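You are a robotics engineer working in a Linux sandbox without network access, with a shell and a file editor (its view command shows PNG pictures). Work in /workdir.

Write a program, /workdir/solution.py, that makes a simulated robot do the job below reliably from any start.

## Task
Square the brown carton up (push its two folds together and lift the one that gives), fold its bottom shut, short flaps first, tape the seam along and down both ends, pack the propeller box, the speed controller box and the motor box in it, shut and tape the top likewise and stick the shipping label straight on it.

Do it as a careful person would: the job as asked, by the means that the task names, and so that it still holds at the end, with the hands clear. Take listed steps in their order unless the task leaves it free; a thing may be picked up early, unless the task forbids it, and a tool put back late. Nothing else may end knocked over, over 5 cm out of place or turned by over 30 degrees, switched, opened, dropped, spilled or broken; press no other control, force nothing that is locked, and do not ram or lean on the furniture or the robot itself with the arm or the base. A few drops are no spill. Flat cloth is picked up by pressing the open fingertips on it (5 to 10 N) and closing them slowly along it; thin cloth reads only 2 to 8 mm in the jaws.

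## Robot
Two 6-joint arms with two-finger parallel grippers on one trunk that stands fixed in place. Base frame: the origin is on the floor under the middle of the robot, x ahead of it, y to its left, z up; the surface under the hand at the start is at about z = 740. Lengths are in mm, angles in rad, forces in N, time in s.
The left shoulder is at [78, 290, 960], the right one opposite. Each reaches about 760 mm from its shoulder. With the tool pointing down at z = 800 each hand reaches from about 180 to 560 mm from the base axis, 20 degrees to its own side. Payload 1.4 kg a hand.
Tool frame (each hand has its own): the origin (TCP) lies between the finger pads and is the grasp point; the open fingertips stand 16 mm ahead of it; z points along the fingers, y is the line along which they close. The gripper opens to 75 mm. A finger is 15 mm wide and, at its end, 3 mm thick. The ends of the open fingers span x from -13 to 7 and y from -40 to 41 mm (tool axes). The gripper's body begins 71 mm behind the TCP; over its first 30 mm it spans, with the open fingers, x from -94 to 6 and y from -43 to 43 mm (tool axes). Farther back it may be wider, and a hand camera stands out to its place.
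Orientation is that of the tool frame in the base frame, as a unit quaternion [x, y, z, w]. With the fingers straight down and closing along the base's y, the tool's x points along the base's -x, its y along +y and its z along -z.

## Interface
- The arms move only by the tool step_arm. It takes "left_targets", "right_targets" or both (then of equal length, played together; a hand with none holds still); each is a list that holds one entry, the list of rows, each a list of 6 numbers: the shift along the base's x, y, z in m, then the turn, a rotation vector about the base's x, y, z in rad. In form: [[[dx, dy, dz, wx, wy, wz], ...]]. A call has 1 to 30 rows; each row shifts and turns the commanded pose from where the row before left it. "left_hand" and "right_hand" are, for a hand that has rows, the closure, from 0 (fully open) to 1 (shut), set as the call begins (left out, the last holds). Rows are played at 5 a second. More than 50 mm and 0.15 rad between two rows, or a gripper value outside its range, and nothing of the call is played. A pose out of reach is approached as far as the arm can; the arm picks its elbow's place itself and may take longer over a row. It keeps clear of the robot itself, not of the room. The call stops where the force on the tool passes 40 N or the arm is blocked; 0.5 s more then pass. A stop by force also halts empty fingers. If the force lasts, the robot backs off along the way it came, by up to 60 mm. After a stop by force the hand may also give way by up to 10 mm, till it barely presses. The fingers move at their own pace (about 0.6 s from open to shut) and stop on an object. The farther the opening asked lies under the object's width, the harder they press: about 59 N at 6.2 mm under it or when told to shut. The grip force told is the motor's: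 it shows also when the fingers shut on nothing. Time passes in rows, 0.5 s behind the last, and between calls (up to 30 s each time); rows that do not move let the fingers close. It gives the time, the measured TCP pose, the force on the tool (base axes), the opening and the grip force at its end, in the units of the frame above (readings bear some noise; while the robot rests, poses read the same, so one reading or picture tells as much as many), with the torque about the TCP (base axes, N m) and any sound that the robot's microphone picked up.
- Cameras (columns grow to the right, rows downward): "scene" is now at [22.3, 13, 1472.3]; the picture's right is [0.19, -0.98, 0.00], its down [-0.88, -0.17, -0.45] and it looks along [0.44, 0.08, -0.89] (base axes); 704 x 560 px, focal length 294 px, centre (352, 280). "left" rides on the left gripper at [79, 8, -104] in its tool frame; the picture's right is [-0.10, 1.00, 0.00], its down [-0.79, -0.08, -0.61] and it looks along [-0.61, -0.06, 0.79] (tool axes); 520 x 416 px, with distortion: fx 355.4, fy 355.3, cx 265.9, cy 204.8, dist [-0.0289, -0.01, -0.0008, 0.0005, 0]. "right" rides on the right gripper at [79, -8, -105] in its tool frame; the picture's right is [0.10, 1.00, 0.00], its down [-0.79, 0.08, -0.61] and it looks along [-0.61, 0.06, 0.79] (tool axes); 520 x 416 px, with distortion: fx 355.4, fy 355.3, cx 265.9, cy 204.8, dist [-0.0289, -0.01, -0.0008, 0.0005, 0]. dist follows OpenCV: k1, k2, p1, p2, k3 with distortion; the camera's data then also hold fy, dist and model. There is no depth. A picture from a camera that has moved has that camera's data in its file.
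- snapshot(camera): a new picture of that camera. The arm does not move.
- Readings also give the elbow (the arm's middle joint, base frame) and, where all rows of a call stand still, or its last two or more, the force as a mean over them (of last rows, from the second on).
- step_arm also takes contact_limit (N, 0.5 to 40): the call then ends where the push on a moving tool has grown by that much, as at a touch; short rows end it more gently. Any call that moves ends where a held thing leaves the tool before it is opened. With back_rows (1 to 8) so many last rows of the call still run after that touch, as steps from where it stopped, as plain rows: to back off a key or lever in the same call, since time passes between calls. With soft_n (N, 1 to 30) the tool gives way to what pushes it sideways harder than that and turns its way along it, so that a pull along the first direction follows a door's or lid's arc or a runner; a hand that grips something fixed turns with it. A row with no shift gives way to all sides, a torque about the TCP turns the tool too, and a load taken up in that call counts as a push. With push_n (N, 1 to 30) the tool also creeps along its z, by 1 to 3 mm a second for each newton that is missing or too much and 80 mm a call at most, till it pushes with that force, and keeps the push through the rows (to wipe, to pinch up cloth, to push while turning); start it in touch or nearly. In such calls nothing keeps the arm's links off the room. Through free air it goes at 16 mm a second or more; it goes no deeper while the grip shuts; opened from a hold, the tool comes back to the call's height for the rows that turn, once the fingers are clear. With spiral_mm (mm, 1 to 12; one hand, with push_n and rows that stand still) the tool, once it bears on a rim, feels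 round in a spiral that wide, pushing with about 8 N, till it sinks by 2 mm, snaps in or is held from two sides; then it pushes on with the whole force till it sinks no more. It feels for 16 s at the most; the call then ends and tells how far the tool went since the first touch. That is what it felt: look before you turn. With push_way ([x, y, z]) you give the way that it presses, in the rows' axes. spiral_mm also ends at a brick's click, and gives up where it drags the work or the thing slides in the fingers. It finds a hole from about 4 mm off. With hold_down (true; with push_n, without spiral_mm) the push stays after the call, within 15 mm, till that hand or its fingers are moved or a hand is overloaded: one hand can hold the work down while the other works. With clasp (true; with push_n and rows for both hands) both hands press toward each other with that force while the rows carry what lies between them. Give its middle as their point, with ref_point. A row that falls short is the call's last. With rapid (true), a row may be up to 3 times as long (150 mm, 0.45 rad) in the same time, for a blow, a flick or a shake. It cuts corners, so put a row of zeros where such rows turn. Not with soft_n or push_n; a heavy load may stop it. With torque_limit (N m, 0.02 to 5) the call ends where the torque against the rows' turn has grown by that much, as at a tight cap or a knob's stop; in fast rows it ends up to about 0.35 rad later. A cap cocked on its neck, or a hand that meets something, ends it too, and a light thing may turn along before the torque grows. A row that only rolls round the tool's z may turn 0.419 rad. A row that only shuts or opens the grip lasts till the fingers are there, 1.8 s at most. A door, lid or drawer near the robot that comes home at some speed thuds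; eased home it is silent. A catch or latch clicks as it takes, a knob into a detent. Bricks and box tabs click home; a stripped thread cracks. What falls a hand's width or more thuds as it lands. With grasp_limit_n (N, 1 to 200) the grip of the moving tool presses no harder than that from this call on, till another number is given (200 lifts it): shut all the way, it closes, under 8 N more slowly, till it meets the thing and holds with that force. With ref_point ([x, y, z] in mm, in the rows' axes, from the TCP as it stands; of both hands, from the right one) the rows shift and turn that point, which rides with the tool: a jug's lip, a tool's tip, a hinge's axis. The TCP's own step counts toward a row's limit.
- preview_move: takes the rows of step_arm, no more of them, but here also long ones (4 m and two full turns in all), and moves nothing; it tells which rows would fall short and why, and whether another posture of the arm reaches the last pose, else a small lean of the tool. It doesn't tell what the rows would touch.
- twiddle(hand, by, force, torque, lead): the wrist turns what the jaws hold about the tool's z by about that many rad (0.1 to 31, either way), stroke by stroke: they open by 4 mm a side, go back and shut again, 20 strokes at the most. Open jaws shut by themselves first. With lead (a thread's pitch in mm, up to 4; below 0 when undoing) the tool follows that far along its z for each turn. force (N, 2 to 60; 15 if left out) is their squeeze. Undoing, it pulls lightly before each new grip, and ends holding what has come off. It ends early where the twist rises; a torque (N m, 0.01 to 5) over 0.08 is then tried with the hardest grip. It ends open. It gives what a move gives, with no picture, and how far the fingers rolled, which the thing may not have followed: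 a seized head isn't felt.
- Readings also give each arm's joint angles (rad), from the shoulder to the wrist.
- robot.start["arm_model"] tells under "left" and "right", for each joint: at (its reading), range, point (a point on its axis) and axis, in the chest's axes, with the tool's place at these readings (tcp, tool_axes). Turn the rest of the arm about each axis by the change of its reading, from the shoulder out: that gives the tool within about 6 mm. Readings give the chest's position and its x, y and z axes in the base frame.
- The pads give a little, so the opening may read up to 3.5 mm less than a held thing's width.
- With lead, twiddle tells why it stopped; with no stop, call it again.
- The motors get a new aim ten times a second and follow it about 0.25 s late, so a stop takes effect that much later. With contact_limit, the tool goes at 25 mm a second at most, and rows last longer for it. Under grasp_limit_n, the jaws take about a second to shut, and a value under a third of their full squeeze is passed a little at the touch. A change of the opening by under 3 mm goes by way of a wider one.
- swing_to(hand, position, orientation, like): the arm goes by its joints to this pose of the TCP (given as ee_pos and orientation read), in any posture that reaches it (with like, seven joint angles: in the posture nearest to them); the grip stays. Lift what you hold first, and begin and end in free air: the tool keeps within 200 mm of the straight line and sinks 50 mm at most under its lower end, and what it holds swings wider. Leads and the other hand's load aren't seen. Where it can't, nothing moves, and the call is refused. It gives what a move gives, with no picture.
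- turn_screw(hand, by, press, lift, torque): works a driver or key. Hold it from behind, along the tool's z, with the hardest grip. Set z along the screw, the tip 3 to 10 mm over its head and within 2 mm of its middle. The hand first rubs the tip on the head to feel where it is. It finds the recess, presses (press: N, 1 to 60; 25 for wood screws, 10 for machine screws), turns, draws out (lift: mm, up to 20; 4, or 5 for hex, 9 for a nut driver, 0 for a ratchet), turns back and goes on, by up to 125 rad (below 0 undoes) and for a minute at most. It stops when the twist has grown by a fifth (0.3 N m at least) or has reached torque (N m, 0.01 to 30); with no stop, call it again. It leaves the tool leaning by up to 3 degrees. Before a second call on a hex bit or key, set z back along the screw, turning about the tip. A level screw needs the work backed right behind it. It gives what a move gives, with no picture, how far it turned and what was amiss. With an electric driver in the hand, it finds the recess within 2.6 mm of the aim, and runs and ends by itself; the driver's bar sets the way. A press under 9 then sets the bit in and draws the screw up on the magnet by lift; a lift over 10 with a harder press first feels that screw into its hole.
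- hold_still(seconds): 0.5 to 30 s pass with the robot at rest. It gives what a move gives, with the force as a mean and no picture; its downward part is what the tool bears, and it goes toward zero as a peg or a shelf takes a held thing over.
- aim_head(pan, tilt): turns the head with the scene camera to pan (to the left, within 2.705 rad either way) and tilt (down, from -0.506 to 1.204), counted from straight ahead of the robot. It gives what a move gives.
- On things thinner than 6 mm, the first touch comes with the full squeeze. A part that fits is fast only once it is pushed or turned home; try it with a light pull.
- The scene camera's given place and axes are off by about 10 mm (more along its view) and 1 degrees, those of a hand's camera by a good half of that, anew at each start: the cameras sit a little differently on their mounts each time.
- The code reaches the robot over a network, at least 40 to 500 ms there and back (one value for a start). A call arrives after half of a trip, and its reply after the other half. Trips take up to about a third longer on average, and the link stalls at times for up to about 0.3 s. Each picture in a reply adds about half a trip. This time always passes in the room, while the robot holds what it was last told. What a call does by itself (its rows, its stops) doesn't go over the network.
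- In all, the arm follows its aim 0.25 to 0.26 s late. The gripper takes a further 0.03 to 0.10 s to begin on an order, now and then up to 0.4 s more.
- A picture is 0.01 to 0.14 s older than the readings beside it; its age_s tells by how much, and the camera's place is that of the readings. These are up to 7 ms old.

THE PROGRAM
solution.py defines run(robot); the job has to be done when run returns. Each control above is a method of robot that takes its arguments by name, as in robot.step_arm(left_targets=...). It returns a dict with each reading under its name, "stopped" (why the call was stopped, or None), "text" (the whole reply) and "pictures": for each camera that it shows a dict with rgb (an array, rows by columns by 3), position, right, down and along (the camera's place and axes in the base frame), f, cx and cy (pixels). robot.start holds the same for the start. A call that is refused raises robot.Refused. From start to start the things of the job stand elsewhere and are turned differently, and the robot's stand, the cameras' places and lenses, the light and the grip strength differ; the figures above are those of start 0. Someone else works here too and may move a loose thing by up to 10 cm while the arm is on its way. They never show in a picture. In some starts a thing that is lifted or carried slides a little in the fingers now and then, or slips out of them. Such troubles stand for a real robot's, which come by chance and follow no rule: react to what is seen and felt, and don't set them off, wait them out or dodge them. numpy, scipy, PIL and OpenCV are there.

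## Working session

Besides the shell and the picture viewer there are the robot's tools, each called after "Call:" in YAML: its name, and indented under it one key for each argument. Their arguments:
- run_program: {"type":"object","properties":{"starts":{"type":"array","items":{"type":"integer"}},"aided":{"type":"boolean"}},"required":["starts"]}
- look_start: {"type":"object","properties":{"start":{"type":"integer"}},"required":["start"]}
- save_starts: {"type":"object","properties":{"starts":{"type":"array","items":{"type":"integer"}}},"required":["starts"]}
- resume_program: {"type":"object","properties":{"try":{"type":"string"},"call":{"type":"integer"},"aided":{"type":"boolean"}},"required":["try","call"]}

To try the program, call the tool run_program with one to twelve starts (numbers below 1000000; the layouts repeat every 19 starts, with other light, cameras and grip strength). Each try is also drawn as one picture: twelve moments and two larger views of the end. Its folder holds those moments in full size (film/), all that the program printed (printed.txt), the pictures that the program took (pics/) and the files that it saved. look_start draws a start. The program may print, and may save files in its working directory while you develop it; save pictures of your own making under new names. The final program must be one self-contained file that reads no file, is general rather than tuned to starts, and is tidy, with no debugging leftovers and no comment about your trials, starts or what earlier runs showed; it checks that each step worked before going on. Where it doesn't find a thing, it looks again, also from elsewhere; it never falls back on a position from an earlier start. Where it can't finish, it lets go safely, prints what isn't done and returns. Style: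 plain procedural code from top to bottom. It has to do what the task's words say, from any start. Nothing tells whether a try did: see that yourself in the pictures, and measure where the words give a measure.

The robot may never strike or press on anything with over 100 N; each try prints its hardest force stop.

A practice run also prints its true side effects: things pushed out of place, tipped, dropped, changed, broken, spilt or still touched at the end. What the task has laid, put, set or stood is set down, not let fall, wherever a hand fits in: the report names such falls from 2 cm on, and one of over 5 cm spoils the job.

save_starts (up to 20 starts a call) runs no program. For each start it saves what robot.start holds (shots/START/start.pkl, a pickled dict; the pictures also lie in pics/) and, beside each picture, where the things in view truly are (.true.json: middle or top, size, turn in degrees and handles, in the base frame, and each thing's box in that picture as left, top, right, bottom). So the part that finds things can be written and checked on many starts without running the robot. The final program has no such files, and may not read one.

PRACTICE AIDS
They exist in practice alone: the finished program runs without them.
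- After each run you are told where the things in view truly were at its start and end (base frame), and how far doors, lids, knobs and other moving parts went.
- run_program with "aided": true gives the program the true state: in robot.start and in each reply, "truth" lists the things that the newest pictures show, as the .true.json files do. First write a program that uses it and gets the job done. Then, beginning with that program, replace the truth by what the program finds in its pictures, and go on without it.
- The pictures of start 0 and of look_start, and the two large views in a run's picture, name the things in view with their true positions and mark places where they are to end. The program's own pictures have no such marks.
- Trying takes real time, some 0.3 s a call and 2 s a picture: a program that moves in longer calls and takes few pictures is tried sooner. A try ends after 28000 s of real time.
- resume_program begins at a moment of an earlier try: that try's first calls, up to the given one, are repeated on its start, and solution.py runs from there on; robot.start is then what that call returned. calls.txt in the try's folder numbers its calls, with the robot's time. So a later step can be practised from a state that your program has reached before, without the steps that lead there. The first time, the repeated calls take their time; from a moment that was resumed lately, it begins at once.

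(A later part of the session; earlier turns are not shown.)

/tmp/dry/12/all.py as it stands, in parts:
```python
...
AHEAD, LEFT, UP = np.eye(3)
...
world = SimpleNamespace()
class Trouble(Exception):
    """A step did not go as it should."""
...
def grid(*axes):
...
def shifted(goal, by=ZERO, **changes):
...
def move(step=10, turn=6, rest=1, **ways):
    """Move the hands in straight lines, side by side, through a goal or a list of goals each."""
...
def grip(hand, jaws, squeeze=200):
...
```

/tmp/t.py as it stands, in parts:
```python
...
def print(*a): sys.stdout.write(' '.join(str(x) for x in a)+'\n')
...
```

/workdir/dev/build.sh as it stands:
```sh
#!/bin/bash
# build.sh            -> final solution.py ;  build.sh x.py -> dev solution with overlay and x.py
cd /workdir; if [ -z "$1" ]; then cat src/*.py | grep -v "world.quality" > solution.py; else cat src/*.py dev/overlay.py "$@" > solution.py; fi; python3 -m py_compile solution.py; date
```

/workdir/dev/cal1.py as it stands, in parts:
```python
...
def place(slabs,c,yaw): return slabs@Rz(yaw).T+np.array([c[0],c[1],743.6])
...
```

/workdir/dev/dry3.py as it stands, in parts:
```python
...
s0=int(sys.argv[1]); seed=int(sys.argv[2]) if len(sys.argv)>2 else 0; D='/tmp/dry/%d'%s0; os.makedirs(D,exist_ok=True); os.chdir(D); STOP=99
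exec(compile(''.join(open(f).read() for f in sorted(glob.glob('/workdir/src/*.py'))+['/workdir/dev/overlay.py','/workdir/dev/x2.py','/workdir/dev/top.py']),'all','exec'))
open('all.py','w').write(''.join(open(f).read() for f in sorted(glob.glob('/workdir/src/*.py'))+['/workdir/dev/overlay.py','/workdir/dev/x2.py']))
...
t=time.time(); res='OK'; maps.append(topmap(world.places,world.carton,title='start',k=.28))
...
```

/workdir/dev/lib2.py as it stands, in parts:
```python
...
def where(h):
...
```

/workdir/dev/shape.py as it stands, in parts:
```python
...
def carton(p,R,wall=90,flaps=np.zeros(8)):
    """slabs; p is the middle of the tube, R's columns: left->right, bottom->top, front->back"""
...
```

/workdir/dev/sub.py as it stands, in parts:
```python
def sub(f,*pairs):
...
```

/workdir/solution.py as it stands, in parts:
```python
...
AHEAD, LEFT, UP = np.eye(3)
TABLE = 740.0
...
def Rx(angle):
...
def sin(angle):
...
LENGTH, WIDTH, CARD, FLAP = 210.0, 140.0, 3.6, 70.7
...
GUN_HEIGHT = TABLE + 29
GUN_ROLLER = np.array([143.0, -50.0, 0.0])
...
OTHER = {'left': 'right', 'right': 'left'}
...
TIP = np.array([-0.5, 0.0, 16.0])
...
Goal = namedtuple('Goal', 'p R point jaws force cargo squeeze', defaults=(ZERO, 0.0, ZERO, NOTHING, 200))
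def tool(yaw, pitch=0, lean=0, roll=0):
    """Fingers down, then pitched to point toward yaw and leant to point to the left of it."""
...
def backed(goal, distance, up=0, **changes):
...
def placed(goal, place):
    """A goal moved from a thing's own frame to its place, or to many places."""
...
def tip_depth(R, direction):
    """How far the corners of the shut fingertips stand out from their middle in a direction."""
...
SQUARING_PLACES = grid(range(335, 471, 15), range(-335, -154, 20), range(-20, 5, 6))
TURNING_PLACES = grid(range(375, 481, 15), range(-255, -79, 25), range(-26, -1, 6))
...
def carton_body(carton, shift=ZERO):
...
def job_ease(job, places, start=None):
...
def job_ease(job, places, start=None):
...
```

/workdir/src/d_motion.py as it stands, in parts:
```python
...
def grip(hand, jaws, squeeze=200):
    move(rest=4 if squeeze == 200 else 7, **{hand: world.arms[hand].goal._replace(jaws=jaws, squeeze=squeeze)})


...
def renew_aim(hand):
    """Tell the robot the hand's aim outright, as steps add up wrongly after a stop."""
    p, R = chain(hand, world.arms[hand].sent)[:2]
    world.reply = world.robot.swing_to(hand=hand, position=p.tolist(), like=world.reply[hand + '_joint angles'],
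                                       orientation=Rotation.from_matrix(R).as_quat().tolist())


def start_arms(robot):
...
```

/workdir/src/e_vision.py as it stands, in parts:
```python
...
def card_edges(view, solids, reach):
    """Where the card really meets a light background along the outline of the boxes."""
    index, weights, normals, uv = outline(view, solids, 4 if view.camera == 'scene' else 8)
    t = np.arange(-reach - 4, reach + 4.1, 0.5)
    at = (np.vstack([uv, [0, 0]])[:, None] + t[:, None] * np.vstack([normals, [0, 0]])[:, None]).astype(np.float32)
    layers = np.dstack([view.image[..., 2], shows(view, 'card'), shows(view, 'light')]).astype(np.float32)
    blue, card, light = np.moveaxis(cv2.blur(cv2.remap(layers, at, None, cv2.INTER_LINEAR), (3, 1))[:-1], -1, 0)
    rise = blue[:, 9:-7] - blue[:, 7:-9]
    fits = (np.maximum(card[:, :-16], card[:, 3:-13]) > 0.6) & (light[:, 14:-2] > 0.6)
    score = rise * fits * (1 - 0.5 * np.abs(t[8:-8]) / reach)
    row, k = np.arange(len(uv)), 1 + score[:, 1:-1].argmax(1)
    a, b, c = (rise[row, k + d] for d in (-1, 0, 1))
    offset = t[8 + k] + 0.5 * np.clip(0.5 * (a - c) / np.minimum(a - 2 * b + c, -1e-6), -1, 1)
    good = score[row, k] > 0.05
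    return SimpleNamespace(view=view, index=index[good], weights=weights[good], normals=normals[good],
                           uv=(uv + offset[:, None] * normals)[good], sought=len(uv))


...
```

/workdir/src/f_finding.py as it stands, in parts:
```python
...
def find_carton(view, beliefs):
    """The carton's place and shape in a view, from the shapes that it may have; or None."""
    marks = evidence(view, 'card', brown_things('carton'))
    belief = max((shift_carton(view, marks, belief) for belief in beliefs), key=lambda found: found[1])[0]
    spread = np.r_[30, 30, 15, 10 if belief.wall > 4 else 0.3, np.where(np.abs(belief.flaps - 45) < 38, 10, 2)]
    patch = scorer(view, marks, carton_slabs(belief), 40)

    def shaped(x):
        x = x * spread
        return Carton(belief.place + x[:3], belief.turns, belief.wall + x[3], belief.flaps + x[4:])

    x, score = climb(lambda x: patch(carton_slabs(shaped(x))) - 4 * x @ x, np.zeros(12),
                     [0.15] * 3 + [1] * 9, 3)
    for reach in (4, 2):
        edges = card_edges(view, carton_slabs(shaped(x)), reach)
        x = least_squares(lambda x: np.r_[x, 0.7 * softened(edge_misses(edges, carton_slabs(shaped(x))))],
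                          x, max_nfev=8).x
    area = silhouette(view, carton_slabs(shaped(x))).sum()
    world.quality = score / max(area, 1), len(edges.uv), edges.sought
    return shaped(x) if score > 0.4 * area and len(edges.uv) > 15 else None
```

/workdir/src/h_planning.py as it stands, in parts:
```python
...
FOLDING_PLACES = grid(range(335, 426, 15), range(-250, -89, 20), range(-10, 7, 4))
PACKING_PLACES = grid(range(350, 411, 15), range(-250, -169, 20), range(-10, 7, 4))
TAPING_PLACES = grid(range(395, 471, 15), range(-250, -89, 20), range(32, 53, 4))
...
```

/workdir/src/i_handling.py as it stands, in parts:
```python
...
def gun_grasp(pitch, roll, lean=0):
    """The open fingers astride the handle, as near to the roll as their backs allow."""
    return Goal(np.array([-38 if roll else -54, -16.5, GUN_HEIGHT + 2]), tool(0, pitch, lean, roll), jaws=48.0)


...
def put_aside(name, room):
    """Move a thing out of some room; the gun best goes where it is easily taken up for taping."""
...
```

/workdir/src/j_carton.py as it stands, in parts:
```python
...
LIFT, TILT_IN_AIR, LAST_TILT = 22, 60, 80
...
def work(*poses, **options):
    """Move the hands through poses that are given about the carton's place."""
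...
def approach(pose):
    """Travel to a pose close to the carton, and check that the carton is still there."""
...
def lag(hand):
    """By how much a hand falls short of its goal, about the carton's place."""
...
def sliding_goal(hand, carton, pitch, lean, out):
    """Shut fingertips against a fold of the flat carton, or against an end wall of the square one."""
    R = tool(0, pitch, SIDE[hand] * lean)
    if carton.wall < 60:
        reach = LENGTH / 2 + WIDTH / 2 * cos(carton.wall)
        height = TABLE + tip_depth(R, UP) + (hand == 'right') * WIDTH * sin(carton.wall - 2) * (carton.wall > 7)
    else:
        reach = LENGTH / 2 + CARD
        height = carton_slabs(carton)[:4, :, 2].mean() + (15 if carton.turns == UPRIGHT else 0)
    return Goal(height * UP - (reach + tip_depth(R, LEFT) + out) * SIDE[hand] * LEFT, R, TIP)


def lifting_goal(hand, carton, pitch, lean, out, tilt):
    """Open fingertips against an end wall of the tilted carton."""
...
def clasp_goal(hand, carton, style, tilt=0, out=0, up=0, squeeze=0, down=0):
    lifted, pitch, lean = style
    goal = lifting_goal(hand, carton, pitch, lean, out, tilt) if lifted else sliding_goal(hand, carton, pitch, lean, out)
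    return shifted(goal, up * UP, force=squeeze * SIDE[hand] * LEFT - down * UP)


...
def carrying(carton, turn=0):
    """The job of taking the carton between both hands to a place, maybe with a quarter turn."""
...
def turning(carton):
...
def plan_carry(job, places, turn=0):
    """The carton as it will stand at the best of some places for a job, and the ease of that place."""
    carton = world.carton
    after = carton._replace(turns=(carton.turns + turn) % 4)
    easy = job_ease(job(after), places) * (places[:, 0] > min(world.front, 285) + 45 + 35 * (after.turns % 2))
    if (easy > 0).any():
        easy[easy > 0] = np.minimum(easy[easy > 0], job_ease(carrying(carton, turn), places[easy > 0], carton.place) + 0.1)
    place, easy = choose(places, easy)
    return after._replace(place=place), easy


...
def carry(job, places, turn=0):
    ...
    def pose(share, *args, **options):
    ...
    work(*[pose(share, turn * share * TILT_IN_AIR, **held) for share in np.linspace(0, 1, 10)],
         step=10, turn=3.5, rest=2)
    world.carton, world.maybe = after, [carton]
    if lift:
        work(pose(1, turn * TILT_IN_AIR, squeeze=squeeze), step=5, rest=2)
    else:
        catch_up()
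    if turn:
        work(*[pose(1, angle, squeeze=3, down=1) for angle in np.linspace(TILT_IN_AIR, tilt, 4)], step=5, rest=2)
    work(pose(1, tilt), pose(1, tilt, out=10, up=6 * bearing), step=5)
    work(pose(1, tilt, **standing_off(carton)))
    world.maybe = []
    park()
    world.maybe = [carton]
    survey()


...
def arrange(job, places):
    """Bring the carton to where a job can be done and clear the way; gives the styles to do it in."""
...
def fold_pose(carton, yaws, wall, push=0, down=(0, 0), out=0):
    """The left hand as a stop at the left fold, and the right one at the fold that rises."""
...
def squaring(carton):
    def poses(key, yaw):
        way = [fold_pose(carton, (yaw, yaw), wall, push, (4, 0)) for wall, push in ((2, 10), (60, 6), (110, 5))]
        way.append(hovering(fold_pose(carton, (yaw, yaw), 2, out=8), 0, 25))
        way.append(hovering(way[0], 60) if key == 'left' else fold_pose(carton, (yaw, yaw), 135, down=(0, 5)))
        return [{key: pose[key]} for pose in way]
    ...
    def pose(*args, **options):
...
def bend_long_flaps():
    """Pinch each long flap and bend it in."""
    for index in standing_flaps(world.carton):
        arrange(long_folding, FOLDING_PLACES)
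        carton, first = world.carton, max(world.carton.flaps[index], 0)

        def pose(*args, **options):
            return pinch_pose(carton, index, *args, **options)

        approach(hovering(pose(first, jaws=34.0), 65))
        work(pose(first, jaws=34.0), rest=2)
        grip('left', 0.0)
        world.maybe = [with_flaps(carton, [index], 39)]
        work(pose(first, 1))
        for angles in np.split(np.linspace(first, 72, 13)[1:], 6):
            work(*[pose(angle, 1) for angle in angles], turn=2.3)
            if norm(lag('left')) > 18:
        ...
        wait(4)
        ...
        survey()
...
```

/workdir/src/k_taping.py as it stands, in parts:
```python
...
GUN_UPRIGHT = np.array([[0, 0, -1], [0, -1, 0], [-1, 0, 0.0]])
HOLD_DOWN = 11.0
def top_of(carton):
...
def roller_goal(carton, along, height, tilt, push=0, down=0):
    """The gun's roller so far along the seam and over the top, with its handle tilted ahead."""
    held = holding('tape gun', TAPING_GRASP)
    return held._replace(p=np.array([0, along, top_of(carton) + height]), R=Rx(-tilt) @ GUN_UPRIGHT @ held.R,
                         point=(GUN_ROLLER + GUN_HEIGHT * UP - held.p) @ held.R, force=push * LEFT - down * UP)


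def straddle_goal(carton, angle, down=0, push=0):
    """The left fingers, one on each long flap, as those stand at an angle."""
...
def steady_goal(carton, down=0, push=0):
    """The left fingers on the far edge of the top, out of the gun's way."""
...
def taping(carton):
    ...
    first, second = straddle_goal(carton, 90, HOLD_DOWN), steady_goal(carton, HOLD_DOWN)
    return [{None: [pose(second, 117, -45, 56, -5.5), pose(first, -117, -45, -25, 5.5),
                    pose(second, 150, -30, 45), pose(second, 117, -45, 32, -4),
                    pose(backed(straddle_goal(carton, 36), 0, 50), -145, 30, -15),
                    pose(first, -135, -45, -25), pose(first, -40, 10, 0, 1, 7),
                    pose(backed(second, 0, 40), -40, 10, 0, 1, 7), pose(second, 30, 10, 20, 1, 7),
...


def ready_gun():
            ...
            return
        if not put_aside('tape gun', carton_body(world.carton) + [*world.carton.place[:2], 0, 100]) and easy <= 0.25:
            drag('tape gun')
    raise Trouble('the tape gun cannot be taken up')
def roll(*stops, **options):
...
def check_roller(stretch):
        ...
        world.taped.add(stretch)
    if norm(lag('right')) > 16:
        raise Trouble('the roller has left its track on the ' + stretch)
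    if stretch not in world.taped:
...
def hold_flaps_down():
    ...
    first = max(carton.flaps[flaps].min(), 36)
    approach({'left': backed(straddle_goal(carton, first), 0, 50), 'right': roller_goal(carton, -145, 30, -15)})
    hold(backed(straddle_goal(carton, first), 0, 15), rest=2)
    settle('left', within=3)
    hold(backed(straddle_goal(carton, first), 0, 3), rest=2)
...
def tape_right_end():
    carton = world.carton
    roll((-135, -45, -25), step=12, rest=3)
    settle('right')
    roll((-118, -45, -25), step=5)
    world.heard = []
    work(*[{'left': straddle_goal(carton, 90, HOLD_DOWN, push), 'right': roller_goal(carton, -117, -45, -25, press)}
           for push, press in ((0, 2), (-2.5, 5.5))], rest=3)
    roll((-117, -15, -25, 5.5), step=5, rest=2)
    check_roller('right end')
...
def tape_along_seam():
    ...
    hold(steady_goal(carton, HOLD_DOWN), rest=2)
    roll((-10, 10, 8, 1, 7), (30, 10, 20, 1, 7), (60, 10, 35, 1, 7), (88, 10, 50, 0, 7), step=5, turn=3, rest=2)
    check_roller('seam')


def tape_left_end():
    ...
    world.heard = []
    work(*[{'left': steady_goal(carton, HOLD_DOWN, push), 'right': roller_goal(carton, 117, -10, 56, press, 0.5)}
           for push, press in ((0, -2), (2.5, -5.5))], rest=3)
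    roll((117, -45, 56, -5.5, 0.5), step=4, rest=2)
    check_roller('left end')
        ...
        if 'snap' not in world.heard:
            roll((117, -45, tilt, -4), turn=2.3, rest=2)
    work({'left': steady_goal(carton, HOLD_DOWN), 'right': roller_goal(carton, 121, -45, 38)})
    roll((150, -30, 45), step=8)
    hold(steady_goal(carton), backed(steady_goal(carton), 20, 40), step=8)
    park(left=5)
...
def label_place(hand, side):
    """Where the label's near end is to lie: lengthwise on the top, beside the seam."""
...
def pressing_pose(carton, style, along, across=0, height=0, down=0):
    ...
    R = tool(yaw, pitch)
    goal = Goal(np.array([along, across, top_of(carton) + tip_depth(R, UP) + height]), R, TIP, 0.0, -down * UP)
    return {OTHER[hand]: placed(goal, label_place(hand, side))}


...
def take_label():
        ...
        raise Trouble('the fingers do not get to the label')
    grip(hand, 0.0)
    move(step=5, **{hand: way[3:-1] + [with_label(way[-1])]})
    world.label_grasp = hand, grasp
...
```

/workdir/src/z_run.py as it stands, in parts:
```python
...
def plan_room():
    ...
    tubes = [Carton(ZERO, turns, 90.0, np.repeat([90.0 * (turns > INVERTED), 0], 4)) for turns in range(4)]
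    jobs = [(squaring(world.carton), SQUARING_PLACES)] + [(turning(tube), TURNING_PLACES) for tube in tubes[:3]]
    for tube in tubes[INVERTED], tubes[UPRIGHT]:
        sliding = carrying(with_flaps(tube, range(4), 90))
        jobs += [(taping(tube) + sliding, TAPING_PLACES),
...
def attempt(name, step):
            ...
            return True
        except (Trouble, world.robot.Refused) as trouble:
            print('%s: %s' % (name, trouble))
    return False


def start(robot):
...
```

```bash
cd /workdir; cat dev/sub.py; python3 - <<'E'
exec(open('/workdir/dev/sub.py').read())
sub('src/k_taping.py',
"""    grip(hand, 0.0)
    move(step=5, **{hand: way[3:-1]""",
"""    grip(hand, 10.0, 7)   # gently at first, as the label is stiff where it leaves the feeder
    move(rest=4, **{hand: shifted(way[2], 5 * UP, jaws=0.0)})
    move(step=5, **{hand: way[3:-1]""",
"pose(first, -117, -45, -25, 5.5),", "pose(first, -117, -52, -25, 5.5),",
"pose(first, -135, -45, -25), pose", "pose(first, -135, -52, -25), pose",
"roll((-135, -45, -25), step=12, rest=3)", "roll((-135, -52, -25), step=12, rest=3)",
"roll((-118, -45, -25), step=5)", "roll((-118, -52, -25), step=5)",
"roller_goal(carton, -117, -45, -25, press)", "roller_goal(carton, -117, -52, -25, press)",
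"""    if norm(lag('right')) > 16:
""", """    across, along, height = lag('right')
    if max(abs(across), abs(height), along, -along / 2) > 16:   # the soft arm may let it run ahead
""",
"""            roll((117, -45, tilt, -4), turn=2.3, rest=2)
""", """            roll((117, -45, tilt, -4), turn=2.3, rest=2)
    if 'snap' not in world.heard:
        raise Trouble('the tape is not cut')
""")
sub('src/h_planning.py',
"PACKING_PLACES =", "BENDING_PLACES = grid(range(335, 426, 15), range(-310, -89, 20), range(-10, 15, 4))\nPACKING_PLACES =")
sub('src/j_carton.py', "arrange(long_folding, FOLDING_PLACES)", "arrange(long_folding, BENDING_PLACES)")
E
python3 - <<'E'
import glob,re
for f in sorted(glob.glob('/workdir/runs/05[79]*/out.txt')):
    L=[l for l in open(f).read().split('\n') if re.search(r'work\s+r |HEARD.*snap|withdraw r',l)]; o=[]
    for i,l in enumerate(L):
        if 'snap' in l:
            m1=re.search(r'work\s+r \[(.*?)\]',L[i+1])
            if not m1: o.append('w'); continue
            k=0
            while m1.group(1) in L[i-1-k]: k+=1
            o.append(k)
    print(f[18:25],o,end='; ')
E
awk 'length>110 {print FILENAME": "FNR": "length}' src/*.py; cat dev/dall.sh
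```

```text
def sub(f,*pairs):
    f='/workdir/'+f; s=open(f).read()
    for a,b in zip(pairs[::2],pairs[1::2]):
        assert s.count(a)==1,(f,a,s.count(a)); s=s.replace(a,b)
    open(f,'w').write(s)

def between(f,a,b,new):
    p='/workdir/src/'+f; s=open(p).read(); i=s.index(a); j=s.index(b,i) if b else len(s); open(p,'w').write(s[:i]+new+s[j:])
start44 [2, 2]; start47 [2, 2]; start51 [2, 2]; start56 [2, 2]; start58 []; start59 [2, 2]; start60 [0, 2, 0, 0, 2]; start61 [2, 1, 0]; start62 [2, 2]; start63 [2, 2]; start64 [2, 2]; start65 [2, 2]; start66 [2, 2]; start67 [0, 2, 2]; start68 [2, 2]; start69 [2, 2]; start71 [2, 1, 0]; start73 [2, 2]; src/d_motion.py: 140: 111
src/d_motion.py: 233: 112
src/e_vision.py: 173: 115
src/e_vision.py: 175: 112
src/f_finding.py: 109: 111
src/i_handling.py: 10: 111
src/j_carton.py: 48: 112
src/j_carton.py: 65: 121
src/j_carton.py: 109: 123
src/j_carton.py: 169: 113
src/j_carton.py: 227: 112
src/k_taping.py: 18: 111
src/k_taping.py: 52: 117
src/k_taping.py: 82: 112
src/k_taping.py: 102: 116
src/k_taping.py: 126: 112
src/k_taping.py: 137: 113
src/k_taping.py: 309: 111
src/z_run.py: 8: 112
#!/bin/bash
# dall.sh seed layouts...
export OMP_NUM_THREADS=1 OPENBLAS_NUM_THREADS=1; seed=$1; shift; printf '%s\n' "$@" | xargs -P2 -I{} python3 /workdir/dev/dry3.py {} $seed 2>&1 | cut -c1-230
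```

```bash
cd /workdir; for s in 71 61; do f=runs/059_start$s/out.txt; n=$(grep -n "HEARD.*snap" $f | sed -n 2p | cut -d: -f1); sed -n "$((n-14)),$((n+14))p" $f | cut -c1-125 | sed 's/  */ /g; s/\[ /[/g'; echo; done
```

```text
 588 1524 work l [451. -52. 841.] e [1.4 -3.3 7.9] [-1. -0.5 -0.2] F [0.3 -0.2 -1.3] w0
 589 1527 work l [451. -52. 840.] e [-0.2 -3. 8.6] [-1. -0.2 -0.6] F [0.8 -0.7 -12.5] w0
 HEARD rip, rip, rip, rip
 591 1535 work r [388. -66. 850.] e [1.3 -0.5 2.9] [0.5 -0.2 -0. ] F [-1.4 0.1 -6.4] w22
 592 1540 work r [368. -40. 830.] e [-0. 3.2 -2.2] [0.6 0.1 0.3] F [-0.5 -0.3 0.2] w22
 593 1541 settle r [368. -40. 830.] e [-0.4 3.3 -2.2] [0.3 0.1 0.5] F [0.1 -0.4 -0.1] w22
 594 1542 settle r [368. -40. 830.] e [0. 2. -1.1] [0.4 0.2 0.3] F [-0.5 -0.2 0.4] w22
 595 1544 settle r [368. -40. 830.] e [0.2 2.6 0.2] [0.5 0.1 0.1] F [-0.4 -0.1 0.3] w22
 596 1545 settle r [368. -40. 830.] e [-0.8 3. -0.9] [0.5 0.3 0.2] F [0.1 -0.1 0.3] w22
 HEARD rip
 597 1547 work l [451. -52. 840.] e [-0.9 -1.9 8.3] [-1.1 -0.1 -0.5] F [-0.9 1.1 -12.9] w0
 597 1547 work r [370. -43. 830.] e [-3.5 5.4 -4.7] [0.6 0.7 0.6] F [5.1 -4.5 -0.2] w22
 HEARD rip, rip
 598 1550 work r [370. -43. 795.] e [-2.5 5.9 -2.2] [1. 0.7 0.4] F [4.2 -4.4 0.1] w22
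 HEARD snap, rip, snap, rip
 599 1552 work r [370. -43. 795.] e [-1.1 5. -0.1] [1. -0. -0.2] F [3.6 -3.3 -0.7] w22
 HEARD snap
 600 1554 work l [451. -52. 840.] e [-0.4 -1.9 8.7] [-1.3 -0.1 -0.5] F [0.7 -1.1 -13.1] w0
 600 1554 work r [368. -40. 795.] e [0.4 2.7 1.1] [0.8 0.2 -0.2] F [-1.1 -0.3 1. ] w22
 601 1556 work r [350. -17. 810.] e [-0.5 -4.9 0.4] [-0. 0.2 -0.8] F [-0.3 0.4 0.8] w22
 602 1560 work l [454. -37. 892.] e [-1.1 1. 0.2] [-0.3 0.4 -0.3] F [0.4 -1. -0.9] w0
 603 1564 park l [329. 324. 1000.] e [0. -0. 0.9] [-0. 0.2 -0.5] F [0.3 0. -0.6] w0
 604 1567 work r [350. -17. 890.] e [1.1 -7.9 3.8] [-0.2 -0.3 -1.1] F [-0.1 0.6 0. ] w22
 604 >> put tape gun right [478.1 -641.6 17.5]
 606 1578 put r [447. -669. 831.] e [-2.4 1. -7.5] [0.7 0.5 -0.4] F [-0.1 0.5 1. ] w22
 607 1580 let_go r [447. -669. 779.] e [-0.9 -1.6 -3.8] [-0. -0.1 -0.5] F [-0.2 0.7 0.5] w22
 608 1582 settle r [447. -669. 779.] e [0.6 1.4 -0.1] [0.3 0. -0. ] F [-0.1 -0.2 0.1] w22
 609 1583 let_go r [447. -669. 771.] e [-0.2 0.1 -2.8] [0. 0.1 -0.1] F [-0.3 0.2 -0.3] w22
 610 1585 let_go r [447. -669. 771.] e [1. -0.2 -1.5] [-0. -0.3 -0. ] F [-0.4 0.2 0.4] w22

 593 1537 work r [436. -132. 850.] e [4.6 0.8 4. ] [-0. -1.4 0.2] F [-1.4 -0. -6.4] w22
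 594 1540 work l [369. -51. 845.] e [-0.1 1.1 4.9] [-0.4 0.1 -0.3] F [1.4 -2.6 -3.4] w34
 595 1542 work l [356. -35. 892.] e [1.9 -1.9 2.8] [-0.5 -0. -0.2] F [0. -0.6 -0.7] w34
 596 1546 tape_along_s l [417. -18. 880.] e [1.3 1.2 -3.5] [0.3 0.2 0.3] F [-0.3 -0.2 0.3] w0
 597 1548 work l [417. -18. 841.] e [2.3 -3.1 7.3] [-1.2 -0.5 -0.1] F [0. -0.3 -1.6] w0
 598 1551 work l [417. -18. 840.] e [4. -4.2 8.2] [-1.5 -1.1 -0.4] F [0. -0.3 -12.6] w0
 HEARD rip, rip, rip, rip
 599 1557 work r [354. -33. 850.] e [2.5 -0.5 4.5] [-0.5 -0.6 0.3] F [-0.4 -0. -7.7] w22
 600 1562 work r [333. -7. 830.] e [0.7 0.6 -0.9] [0.1 -0. -0.1] F [-0.6 -0. 0.2] w22
 HEARD rip
 601 1564 work l [417. -18. 840.] e [4.4 -4.4 8.7] [-1.7 -1.3 -0.3] F [-1.7 1.7 -12.7] w0
 601 1564 work r [336. -10. 830.] e [-0.1 6.8 -3.1] [0.5 -0. 1. ] F [3.4 -5.1 -1.1] w22
 HEARD rip, rip
 602 1567 work r [336. -10. 795.] e [0.6 6.5 0.1] [0.2 -0.1 0.8] F [3.4 -4.8 -1.1] w22
 HEARD snap, rip, snap, rip
 603 1569 work r [336. -10. 795.] e [-0.7 3.6 1. ] [0.6 -0.4 0.2] F [4. -3.5 -1.8] w22
 HEARD snap
 604 1571 work l [417. -18. 840.] e [3.9 -4.1 8.2] [-1.6 -1.3 -0.4] F [-0.1 -0.2 -12.6] w0
 604 1571 work r [333. -7. 795.] e [0.6 3.2 0.3] [0.7 -0.3 -0.2] F [0.4 -0.3 -1. ] w22
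 605 1573 work r [315. 15. 810.] e [0.8 0.5 -1.9] [0.6 -0.2 -0.1] F [-0.6 -0.5 -0.4] w22
 606 1577 work l [420. -3. 892.] e [-3. -1.2 -0. ] [-0.3 0.6 -0.3] F [0.4 0.2 -0.2] w0
 607 1582 park l [329. 324. 1000.] e [-0.9 -0.2 -0.9] [0.1 0.4 0.2] F [0.1 0.2 0.5] w0
 608 1584 work r [315. 15. 890.] e [1.3 2.7 0.4] [0.7 -0.2 -0.1] F [-0.9 -0.5 0. ] w22
 608 >> put tape gun right [473.7 -641.4 19.4]
 610 1596 put r [443. -670. 831.] e [-2.1 2.2 -4.7] [0.3 0.4 0.2] F [-0.2 0.1 0.9] w22
 611 1599 let_go r [443. -670. 779.] e [-1.4 0.4 -3.9] [0.1 0.3 0.2] F [0. 0.1 0.6] w22
 612 1600 settle r [443. -670. 779.] e [-1.2 -0.3 -4.2] [-0. 0.3 0.1] F [-0.1 0.3 0.8] w22
 613 1602 settle r [443. -670. 779.] e [-1.4 0. -1. ] [-0.2 0.2 0.1] F [-0. 0.2 0.3] w22
 614 1603 let_go r [443. -670. 771.] e [-3.2 3.3 -3.8] [0.3 0.3 0.1] F [-0.2 0.3 -0.4] w22
```

```bash
cd /workdir; python3 - <<'E'
exec(open('/workdir/dev/sub.py').read())
sub('src/d_motion.py',
"""    move(rest=4 if squeeze == 200 else 7, **{hand: world.arms[hand].goal._replace(jaws=jaws, squeeze=squeeze)})
""", """    goal = world.arms[hand].goal._replace(jaws=jaws, squeeze=squeeze)
    move(rest=4 if squeeze == 200 else 7, **{hand: goal})
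""",
"""    world.reply = world.robot.swing_to(hand=hand, position=p.tolist(), like=world.reply[hand + '_joint angles'],
                                       orientation=Rotation.from_matrix(R).as_quat().tolist())
""", """    world.reply = world.robot.swing_to(hand=hand, position=p.tolist(),
                                       orientation=Rotation.from_matrix(R).as_quat().tolist(),
                                       like=world.reply[hand + '_joint angles'])
""")
sub('src/e_vision.py',
"""    at = (np.vstack([uv, [0, 0]])[:, None] + t[:, None] * np.vstack([normals, [0, 0]])[:, None]).astype(np.float32)
""", """    at = np.vstack([uv, [0, 0]])[:, None] + t[:, None] * np.vstack([normals, [0, 0]])[:, None]   # never empty
""",
"""    blue, card, light = np.moveaxis(cv2.blur(cv2.remap(layers, at, None, cv2.INTER_LINEAR), (3, 1))[:-1], -1, 0)
""", """    profiles = cv2.blur(cv2.remap(layers, at.astype(np.float32), None, cv2.INTER_LINEAR), (3, 1))
    blue, card, light = np.moveaxis(profiles[:-1], -1, 0)
""")
sub('src/f_finding.py',
"""    spread = np.r_[30, 30, 15, 10 if belief.wall > 4 else 0.3, np.where(np.abs(belief.flaps - 45) < 38, 10, 2)]
""", """    half_open = np.abs(belief.flaps - 45) < 38
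    spread = np.r_[30, 30, 15, 10 if belief.wall > 4 else 0.3, np.where(half_open, 10, 2)]
""")
sub('src/i_handling.py',
"""    return Goal(np.array([-38 if roll else -54, -16.5, GUN_HEIGHT + 2]), tool(0, pitch, lean, roll), jaws=48.0)
""", """    p = np.array([-38 if roll else -54, -16.5, GUN_HEIGHT + 2])
    return Goal(p, tool(0, pitch, lean, roll), jaws=48.0)
""")
sub('src/j_carton.py',
"""        height = TABLE + tip_depth(R, UP) + (hand == 'right') * WIDTH * sin(carton.wall - 2) * (carton.wall > 7)
""", """        risen = hand == 'right' and carton.wall > 7
        height = TABLE + tip_depth(R, UP) + risen * WIDTH * sin(carton.wall - 2)
""",
"""    goal = lifting_goal(hand, carton, pitch, lean, out, tilt) if lifted else sliding_goal(hand, carton, pitch, lean, out)
""", """    if lifted:
        goal = lifting_goal(hand, carton, pitch, lean, out, tilt)
    else:
        goal = sliding_goal(hand, carton, pitch, lean, out)
""",
"""    if (easy > 0).any():
        easy[easy > 0] = np.minimum(easy[easy > 0], job_ease(carrying(carton, turn), places[easy > 0], carton.place) + 0.1)
""", """    good = easy > 0
    if good.any():
        easy[good] = np.minimum(easy[good], job_ease(carrying(carton, turn), places[good], carton.place) + 0.1)
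""".replace("        easy[good] = np.minimum(easy[good], job_ease(carrying(carton, turn), places[good], carton.place) + 0.1)\n",
"        getting_there = job_ease(carrying(carton, turn), places[good], carton.place)\n        easy[good] = np.minimum(easy[good], getting_there + 0.1)\n"),
"""        work(*[pose(1, angle, squeeze=3, down=1) for angle in np.linspace(TILT_IN_AIR, tilt, 4)], step=5, rest=2)
""", """        work(*[pose(1, angle, squeeze=3, down=1) for angle in np.linspace(TILT_IN_AIR, tilt, 4)],
             step=5, rest=2)
""",
"""        way = [fold_pose(carton, (yaw, yaw), wall, push, (4, 0)) for wall, push in ((2, 10), (60, 6), (110, 5))]
""", """        way = [fold_pose(carton, (yaw, yaw), wall, push, (4, 0))
               for wall, push in ((2, 10), (60, 6), (110, 5))]
""")
sub('src/k_taping.py',
"""    return held._replace(p=np.array([0, along, top_of(carton) + height]), R=Rx(-tilt) @ GUN_UPRIGHT @ held.R,
                         point=(GUN_ROLLER + GUN_HEIGHT * UP - held.p) @ held.R, force=push * LEFT - down * UP)
""", """    return held._replace(p=np.array([0, along, top_of(carton) + height]), R=Rx(-tilt) @ GUN_UPRIGHT @ held.R,
                         point=(GUN_ROLLER + GUN_HEIGHT * UP - held.p) @ held.R,
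                         force=push * LEFT - down * UP)
""",
"""        if not put_aside('tape gun', carton_body(world.carton) + [*world.carton.place[:2], 0, 100]) and easy <= 0.25:
""", """        round_carton = carton_body(world.carton) + [*world.carton.place[:2], 0, 100]
        if not put_aside('tape gun', round_carton) and easy <= 0.25:
""",
"""    approach({'left': backed(straddle_goal(carton, first), 0, 50), 'right': roller_goal(carton, -145, 30, -15)})
""", """    approach({'left': backed(straddle_goal(carton, first), 0, 50),
              'right': roller_goal(carton, -145, 30, -15)})
""",
"""    work(*[{'left': straddle_goal(carton, 90, HOLD_DOWN, push), 'right': roller_goal(carton, -117, -52, -25, press)}
""", """    work(*[{'left': straddle_goal(carton, 90, HOLD_DOWN, push),
            'right': roller_goal(carton, -117, -52, -25, press)}
""",
"""    roll((-10, 10, 8, 1, 7), (30, 10, 20, 1, 7), (60, 10, 35, 1, 7), (88, 10, 50, 0, 7), step=5, turn=3, rest=2)
""", """    roll((-10, 10, 8, 1, 7), (30, 10, 20, 1, 7), (60, 10, 35, 1, 7), (88, 10, 50, 0, 7),
         step=5, turn=3, rest=2)
""",
"""    work(*[{'left': steady_goal(carton, HOLD_DOWN, push), 'right': roller_goal(carton, 117, -10, 56, press, 0.5)}
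""", """    work(*[{'left': steady_goal(carton, HOLD_DOWN, push),
            'right': roller_goal(carton, 117, -10, 56, press, 0.5)}
""",
"""    goal = Goal(np.array([along, across, top_of(carton) + tip_depth(R, UP) + height]), R, TIP, 0.0, -down * UP)
    return {OTHER[hand]: placed(goal, label_place(hand, side))}
""", """    p = np.array([along, across, top_of(carton) + tip_depth(R, UP) + height])
    return {OTHER[hand]: placed(Goal(p, R, TIP, 0.0, -down * UP), label_place(hand, side))}
""")
sub('src/z_run.py',
"""    jobs = [(squaring(world.carton), SQUARING_PLACES)] + [(turning(tube), TURNING_PLACES) for tube in tubes[:3]]
""", """    jobs = [(squaring(world.carton), SQUARING_PLACES)]
    jobs += [(turning(tube), TURNING_PLACES) for tube in tubes[:3]]
""",
"""        except (Trouble, world.robot.Refused) as trouble:
            print('%s: %s' % (name, trouble))
""", """        except (Trouble, world.robot.Refused) as trouble:
            print('%s: %s' % (name, trouble))
        except (ValueError, IndexError, cv2.error) as error:
            print('%s: what is seen makes no sense (%s)' % (name, error))
""")
import glob
for i,f in enumerate(sorted(glob.glob('/workdir/src/*.py'))):
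    s=open(f).read().strip('\n')+'\n'
    open(f,'w').write(('\n\n' if i else '')+s)
E
awk 'length>110 {print FILENAME": "FNR": "length}' src/*.py; dev/build.sh; python3 -m pyflakes solution.py 2>&1 | head; grep -n "quality" solution.py; cat dev/overlay.py | head -80; dev/dall.sh 3 7 10
```

```text
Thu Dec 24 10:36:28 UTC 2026
python3.13: No module named pyflakes

# ================================================================== DEV OVERLAY
import pickle, os, traceback, time as _time, copy, sys
np.set_printoptions(precision=1, suppress=True, linewidth=200)
_out = open('out.txt', 'w')
def log(*a): _out.write(' '.join(map(str, a)) + '\n'); _out.flush()
dev = SimpleNamespace(n=0, truth={}, seen={}, log=[], views=0, dry=False)
class Recorder:
    def __init__(s, robot): s.robot = robot; s.start = robot.start; s.Refused = robot.Refused
    def __getattr__(s, name):
        def call(**kw):
            r = getattr(s.robot, name)(**kw); dev.n += 1
            if name == 'snapshot': dev.seen = {t['name']: t for t in r.get('truth', [])}; dev.truth.update(dev.seen)
            if r.get('heard'): log('      HEARD', r['heard'])
            for l in r.get('text', '').split('\n'):
                if 'out of reach' in l or 'leant' in l or l.startswith('stopped'): log('      !!', l.replace('out of reach, approached as far as the arm can', '')[:160])
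            dev.log.append((dev.n, name, kw, {k: v for k, v in r.items() if k != 'pictures'}, {h: (a.sent.copy(), a.wanted.copy(), a.drift.copy(), a.trim.copy(), a.goal.cargo.name) for h, a in world.arms.items()}))
            return r
        return call
def plain(x):
    if isinstance(x, tuple) and hasattr(x, '_fields'): return {'_t': type(x).__name__, **{k: plain(v) for k, v in x._asdict().items()}}
    if isinstance(x, SimpleNamespace): return {'_t': 'SimpleNamespace', **{k: plain(v) for k, v in vars(x).items() if k not in ('robot',)}}
    if isinstance(x, dict): return {k: plain(v) for k, v in x.items() if k not in ('pictures',)}
    if isinstance(x, list): return [plain(v) for v in x]
    if isinstance(x, tuple): return tuple(plain(v) for v in x)
    return x
def unplain(x):
    if isinstance(x, list): return [unplain(v) for v in x]
    if isinstance(x, tuple): return tuple(unplain(v) for v in x)
    if isinstance(x, dict):
        d = {k: unplain(v) for k, v in x.items() if k != '_t'}
        return globals()[x['_t']](**d) if '_t' in x else d
    return x
_take = take
def take(camera):
    v = _take(camera); os.makedirs('views', exist_ok=True); dev.views += 1; v.n = dev.n
    if not dev.dry:
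        d = {k: x for k, x in vars(v).items() if k in ('camera', 'read_p', 'read_R', 'f', 'centre', 'dist', 'arms', 'q', 'load', 'p', 'R', 'n')}
        pickle.dump({'view': d, 'png': cv2.imencode('.png', v.rgb)[1], 'truth': dev.seen, 'world': plain(world)}, open('views/%04d_%s.pkl' % (dev.n, camera), 'wb'))
    return v
def felt(h):
    a = world.arms[h]; q = readings(h); links = chain(h, q)
    t = STIFFNESS * (a.sent - q - a.trim - (FRICTION + LOAD_FRICTION * np.abs(joint_load(h, q, a.goal))) * a.drift) - outer_torques(links, a.goal._replace(force=ZERO))
    A = np.array([torques(links, links[0] + links[1] @ a.goal.point, e) for e in np.eye(3)]).T; w = 1 / np.array([.3, 1.2, 1.2, .2, .2, .2])
    return np.linalg.lstsq(A * w[:, None], t * w, rcond=None)[0]
_play = play
def play(paths, goals, rest):
    try: _play(paths, goals, rest)
    finally:
        f = sys._getframe(1)
        while f.f_code.co_name in ('move', 'run', 'travel', 'grip', '<lambda>') and f.f_back: f = f.f_back
        for h in paths:
            g, m = goals[h], measured(h)
            log('%4d %4.0f %s' % (dev.n, world.reply['time'], f.f_code.co_name[:12]), h[0], g.p.round(0), 'e', m.p - g.p, rotvec(m.R @ g.R.T) / DEG, 'F', felt(h), 'w%.0f' % opening(h))
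def dump(): pickle.dump(dev.log, open('log.pkl', 'wb'))
def true_place(name):
    t = dev.truth.get({'tape gun': 'red tape gun', 'leaflet': 'carton leaflet'}.get(name, name))
    if not t: return None
    p = np.array([*t['centre'][:2], t['yaw']], float)
    if name in ('label feeder', 'leaflet'): p[2] = wrap(p[2] + 90)
    if name == 'leaflet': p[:2] -= (Rz(p[2]) @ [96.5, 0, 0])[:2]
    return p
WALLS = ('front', 'right', 'back', 'left')
PARTS = [w + ' wall' for w in WALLS] + [w + ' ' + e + ' flap' for e in ('bottom', 'top') for w in WALLS]
def true_carton(truth, guess):
    idx, cs, wall, flaps, known = [], [], guess.wall, np.array(guess.flaps, float), np.zeros(8, bool)
    for i, n in enumerate(PARTS):
        t = truth.get('brown carton' + (' ' + n if i else ''))
        if t:
            idx.append(i); cs.append(t['centre'])
            if i > 3: flaps[i - 4] = t['now']; known[i - 4] = True
            elif i: wall = 180 - t['now'] if i == 2 else t['now']
    if len(idx) < 2: return None, known, 0
    c = guess._replace(wall=wall, flaps=flaps); s = carton_slabs(c._replace(place=np.zeros(3))).mean(1)[idx]
    r = least_squares(lambda x: (at_place(s, x) - cs).ravel(), np.array(guess.place, float))
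    return c._replace(place=r.x), known, np.abs(r.fun).max()
7 OK cpu 142 sim 1244 calls 409 views 59 carries 12 picks 10 ['l-label feeder -6', 'l-label feeder -7', 'l-label feeder 3']
10 OK cpu 149 sim 1214 calls 398 views 57 carries 12 picks 9 ['l-label feeder -10', 'l-label feeder -6', 'l-label feeder 1', 'r-label feeder 1']
```

```bash
cd /workdir; cat > dev/unused.py <<'E'
import ast,collections
t=ast.parse(open('/workdir/solution.py').read())
loads=collections.Counter(n.id for n in ast.walk(t) if isinstance(n,ast.Name) and isinstance(n.ctx,ast.Load))
for n in t.body:
    names=[n.name] if isinstance(n,(ast.FunctionDef,ast.ClassDef)) else [x.id for tg in getattr(n,'targets',[]) for x in ast.walk(tg) if isinstance(x,ast.Name)]
    for x in names:
        if not loads[x]: print('unused',x)
for f in ast.walk(t):
    if isinstance(f,ast.FunctionDef):
        ld={n.id for n in ast.walk(f) if isinstance(n,ast.Name) and isinstance(n.ctx,ast.Load)}
        st={n.id for n in ast.walk(f) if isinstance(n,ast.Name) and isinstance(n.ctx,ast.Store)}|{a.arg for a in f.args.args}
        u=st-ld-{'_'}
        if u: print(f.name,u)
E
python3 dev/unused.py; dev/build.sh; wc solution.py; md5sum solution.py; cp solution.py dev/final_v1.py
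```

```text
weight_torques {'p', 'axes'}
motor_aims {'aim'}
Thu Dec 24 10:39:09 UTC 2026
  2444  13857 109023 solution.py
3a9e1d9ab55f06880796cab36cea53c9  solution.py
```

Call:
run_program:
  starts: [100,101,102,103,104,105,106,107,108,109,110,111]

```text
start 100: the program ran to its end; ended at 1871 s after 661 calls; force stops 0; side effects: none; picture: runs/060_start100/film.png
truly, at the start (base frame, mm): propeller box middle [445.0, 117.0, 754.0], turned -127.0 degrees; brown carton inside top [442.0, -120.0, 813.0], turned -120.0 degrees; speed controller box middle [306.0, 222.0, 753.0], turned 121.0 degrees; motor box middle [292.0, 31.0, 761.0], turned -178.0 degrees; shipping label middle [554.0, 93.0, 815.0], turned -84.0 degrees; brown carton back bottom flap middle [337.0, -221.0, 751.0], turned to 0.0 degrees (shut 90.0, open 0.0); brown carton front bottom flap middle [406.0, -99.0, 742.0], turned to 0.0 degrees (shut 90.0, open 0.0); brown carton left bottom flap middle [427.0, -71.0, 748.0], turned to 0.0 degrees (shut 90.0, open 0.0); brown carton back wall middle [409.0, -262.0, 751.0], turned to 178.0 degrees (shut 90.0, open 0.0); brown carton left wall middle [496.0, -110.0, 748.0], turned to 2.0 degrees (shut 90.0, open 0.0); brown carton back top flap middle [482.0, -304.0, 751.0], turned to 0.0 degrees (shut 90.0, open 0.0); brown carton front top flap middle [552.0, -182.0, 742.0], turned to 0.0 degrees (shut 90.0, open 0.0); brown carton left top flap middle [566.0, -150.0, 748.0], turned to 0.0 degrees (shut 90.0, open 0.0); label feeder middle [586.0, 97.0, 777.0], turned -84.0 degrees; red tape gun middle [413.0, -484.0, 769.0], turned 13.0 degrees
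truly, at the end (base frame, mm): brown carton middle [475.0, -211.0, 790.0], turned -71.0 degrees; motor box middle [398.0, -257.0, 767.0], turned 21.0 degrees; shipping label middle [440.0, -227.0, 840.0], turned -161.0 degrees; brown carton right top flap middle [430.0, -304.0, 834.0], turned to 89.9 degrees (shut 90.0, open 0.0); brown carton back top flap middle [374.0, -250.0, 838.0], turned to 89.8 degrees (shut 90.0, open 0.0); brown carton back wall middle [340.0, -262.0, 790.0], turned to 91.5 degrees (shut 90.0, open 0.0); red tape gun middle [413.0, -486.0, 769.0], turned 13.0 degrees; brown carton right wall middle [443.0, -338.0, 790.0], turned to 88.5 degrees (shut 90.0, open 0.0); brown carton front top flap middle [441.0, -223.0, 838.0], turned to 90.2 degrees (shut 90.0, open 0.0); brown carton left top flap middle [385.0, -169.0, 834.0], turned to 89.9 degrees (shut 90.0, open 0.0); brown carton left wall middle [373.0, -136.0, 790.0], turned to 88.5 degrees (shut 90.0, open 0.0); label feeder middle [586.0, 97.0, 777.0], turned -84.0 degrees
truly, parts that move: brown carton back bottom flap turns from 90 (shut) to 0 (open) degrees: 0 at the start, 0 to 90.3 on the way, 89.9 at the end; brown carton front bottom flap turns from 90 (shut) to 0 (open) degrees: 0 at the start, -0.2 to 90.3 on the way, 89.9 at the end; brown carton left bottom flap turns from 90 (shut) to 0 (open) degrees: 0 at the start, 0 to 145.7 on the way, 89.7 at the end; brown carton back wall turns from 90 (shut) to 0 (open) degrees: 178 at the start, 45 to 178 on the way, 91.5 at the end; brown carton left wall turns from 90 (shut) to 0 (open) degrees: 2 at the start, 2 to 135 on the way, 88.5 at the end; brown carton back top flap turns from 90 (shut) to 0 (open) degrees: 0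 at the start, -0.5 to 90.3 on the way, 89.8 at the end; brown carton front top flap turns from 90 (shut) to 0 (open) degrees: 0 at the start, -0.4 to 90.3 on the way, 90.2 at the end; brown carton left top flap turns from 90 (shut) to 0 (open) degrees: 0 at the start, -0.9 to 143.3 on the way, 89.9 at the end

start 101: the program ran to its end; ended at 1168 s after 489 calls; force stops 8, the hardest at 48 N; side effects: none; picture: runs/060_start101/film.png
truly, at the start (base frame, mm): propeller box middle [245.0, 144.0, 754.0], turned -178.0 degrees; brown carton inside top [290.0, -153.0, 813.0], turned -50.0 degrees; speed controller box middle [414.0, 236.0, 753.0], turned -4.0 degrees; motor box middle [306.0, 309.0, 761.0], turned -148.0 degrees; shipping label middle [383.0, 74.0, 815.0], turned -68.0 degrees; brown carton left wall middle [299.0, -99.0, 748.0], turned to 2.0 degrees (shut 90.0, open 0.0); brown carton left bottom flap middle [238.0, -150.0, 748.0], turned to 0.0 degrees (shut 90.0, open 0.0); brown carton front bottom flap middle [258.0, -180.0, 742.0], turned to 0.0 degrees (shut 90.0, open 0.0); brown carton left top flap middle [361.0, -48.0, 748.0], turned to 0.0 degrees (shut 90.0, open 0.0); brown carton front top flap middle [386.0, -72.0, 742.0], turned to 0.0 degrees (shut 90.0, open 0.0); brown carton back wall middle [412.0, -233.0, 751.0], turned to 178.0 degrees (shut 90.0, open 0.0); brown carton back bottom flap middle [347.0, -287.0, 751.0], turned to 0.0 degrees (shut 90.0, open 0.0); brown carton back top flap middle [476.0, -180.0, 751.0], turned to 0.0 degrees (shut 90.0, open 0.0); label feeder middle [413.0, 86.0, 777.0], turned -68.0 degrees; carton leaflet middle [673.0, -95.0, 873.0], turned -94.0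 degrees
truly, at the end (base frame, mm): brown carton middle [444.0, -186.0, 790.0], turned -91.0 degrees; propeller box middle [245.0, 144.0, 754.0], turned -178.0 degrees; speed controller box middle [414.0, 236.0, 753.0], turned -4.0 degrees; motor box middle [306.0, 309.0, 761.0], turned -148.0 degrees; shipping label middle [383.0, 73.0, 815.0], turned -67.0 degrees; brown carton right top flap middle [370.0, -293.0, 870.0], turned to -0.0 degrees (shut 90.0, open 0.0); brown carton right wall middle [370.0, -293.0, 790.0], turned to 88.8 degrees (shut 90.0, open 0.0); brown carton back top flap middle [302.0, -185.0, 874.0], turned to 1.2 degrees (shut 90.0, open 0.0); brown carton front top flap middle [444.0, -186.0, 874.0], turned to 0.4 degrees (shut 90.0, open 0.0); brown carton right bottom flap middle [370.0, -257.0, 746.0], turned to 89.8 degrees (shut 90.0, open 0.0); brown carton back wall middle [301.0, -185.0, 790.0], turned to 91.2 degrees (shut 90.0, open 0.0); label feeder middle [413.0, 86.0, 777.0], turned -67.0 degrees; red tape gun middle [549.0, -534.0, 769.0], turned 31.0 degrees; brown carton front bottom flap middle [409.0, -185.0, 742.0], turned to 90.1 degrees (shut 90.0, open 0.0); brown carton left top flap middle [375.0, -80.0, 870.0], turned to 1.0 degrees (shut 90.0, open 0.0); brown carton left bottom flap middle [375.0, -115.0, 746.0], turned to 89.8 degrees (shut 90.0, open 0.0)
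truly, parts that move: brown carton left wall turns from 90 (shut) to 0 (open) degrees: 2 at the start, 2 to 135 on the way, 88.8 at the end; brown carton left bottom flap turns from 90 (shut) to 0 (open) degrees: 0 at the start, 0 to 144 on the way, 89.8 at the end; brown carton front bottom flap turns from 90 (shut) to 0 (open) degrees: 0 at the start, -1.5 to 90.3 on the way, 90.1 at the end; brown carton left top flap turns from 90 (shut) to 0 (open) degrees: 0 at the start, 0 to 1.3 on the way, 1 at the end; brown carton front top flap turns from 90 (shut) to 0 (open) degrees: 0 at the start, -0.1 to 1.5 on the way, 0.4 at the end; brown carton back wall turns from 90 (shut) to 0 (open) degrees: 178 at the start, 45 to 178 on the way, 91.2 at the end; brown carton back bottom flap turns from 90 (shut) to 0 (open) degrees: 0 at the start, -1.5 to 90.3 on the way, 89.8 at the end; brown carton back top flap turns from 90 (shut) to 0 (open) degrees: 0 at the start, 0 to 3.2 on the way, 1.2 at the end
pack the boxes: stopped in row 3 (left hand): the force on the tool passed its limit at 47 N (the readings are from after the stop); the commanded pose is now the measured one
pack the boxes: stopped in row 3 (left hand): the force on the tool passed its limit at 48 N (the readings are from after the stop); the commanded pose is now the measured one
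pack the boxes: stopped in row 3 (left hand): the force on the tool passed its limit at 48 N (the readings are from after the stop); the commanded pose is now the measured one
pack the boxes: stopped in row 3 (left hand): the force on the tool passed its limit at 48 N (the readings are from after the stop); the commanded pose is now the measured one
pack the boxes: stopped in row 3 (left hand): the force on the tool passed its limit at 46 N (the readings are from after the stop); the commanded pose is now the measured one
pack the boxes: stopped in row 3 (left hand): the force on the tool passed its limit at 46 N (the readings are from after the stop); the commanded pose is now the measured one
pack the boxes: stopped in row 3 (left hand): the force on the tool passed its limit at 47 N (the readings are from after the stop); the commanded pose is now the measured one
pack the boxes: stopped in row 3 (left hand): the force on the tool passed its limit at 47 N (the readings are from after the stop); the commanded pose is now the measured one
Not done: pack the boxes, fold the short top flaps, fold the long top flaps, tape the top, take the label, lay the label on the top, press the label down, put the tape gun back

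start 102: the program ran to its end; ended at 1952 s after 723 calls; force stops 0; side effects: none; picture: runs/060_start102/film.png
truly, at the start (base frame, mm): brown carton middle [365.0, -230.0, 742.0], turned -90.0 degrees; propeller box middle [365.0, 5.0, 754.0], turned -93.0 degrees; brown carton inside top [323.0, -230.0, 813.0], turned -90.0 degrees; speed controller box middle [335.0, 151.0, 753.0], turned 175.0 degrees; motor box middle [234.0, -67.0, 761.0], turned 27.0 degrees; shipping label middle [468.0, 0.0, 815.0], turned -90.0 degrees; brown carton left wall middle [365.0, -195.0, 748.0], turned to 2.0 degrees (shut 90.0, open 0.0); brown carton front bottom flap middle [281.0, -230.0, 742.0], turned to 0.0 degrees (shut 90.0, open 0.0); brown carton left bottom flap middle [285.0, -195.0, 748.0], turned to 0.0 degrees (shut 90.0, open 0.0); brown carton back wall middle [365.0, -370.0, 751.0], turned to 178.0 degrees (shut 90.0, open 0.0); brown carton back bottom flap middle [281.0, -370.0, 751.0], turned to 0.0 degrees (shut 90.0, open 0.0); brown carton left top flap middle [445.0, -195.0, 748.0], turned to 0.0 degrees (shut 90.0, open 0.0); brown carton front top flap middle [449.0, -230.0, 742.0], turned to 0.0 degrees (shut 90.0, open 0.0); brown carton back top flap middle [449.0, -370.0, 751.0], turned to 0.0 degrees (shut 90.0, open 0.0); label feeder middle [501.0, 0.0, 777.0], turned -90.0 degrees; red tape gun middle [389.0, -591.0, 769.0], turned 10.0 degrees
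truly, at the end (base frame, mm): brown carton middle [487.0, -170.0, 790.0], turned -54.0 degrees; speed controller box middle [383.0, -170.0, 760.0], turned 126.0 degrees; shipping label middle [456.0, -192.0, 840.0], turned -144.0 degrees; brown carton back top flap middle [401.0, -234.0, 838.0], turned to 89.9 degrees (shut 90.0, open 0.0); brown carton back wall middle [372.0, -255.0, 790.0], turned to 90.8 degrees (shut 90.0, open 0.0); brown carton right top flap middle [471.0, -270.0, 834.0], turned to 89.7 degrees (shut 90.0, open 0.0); red tape gun middle [394.0, -591.0, 769.0], turned 10.0 degrees; brown carton right wall middle [492.0, -299.0, 790.0], turned to 89.2 degrees (shut 90.0, open 0.0); brown carton front top flap middle [458.0, -191.0, 838.0], turned to 90.0 degrees (shut 90.0, open 0.0); brown carton left top flap middle [388.0, -155.0, 834.0], turned to 89.7 degrees (shut 90.0, open 0.0); brown carton left wall middle [367.0, -126.0, 790.0], turned to 89.2 degrees (shut 90.0, open 0.0); label feeder middle [501.0, 0.0, 777.0], turned -90.0 degrees; carton leaflet middle [699.0, -300.0, 873.0], turned -90.0 degrees
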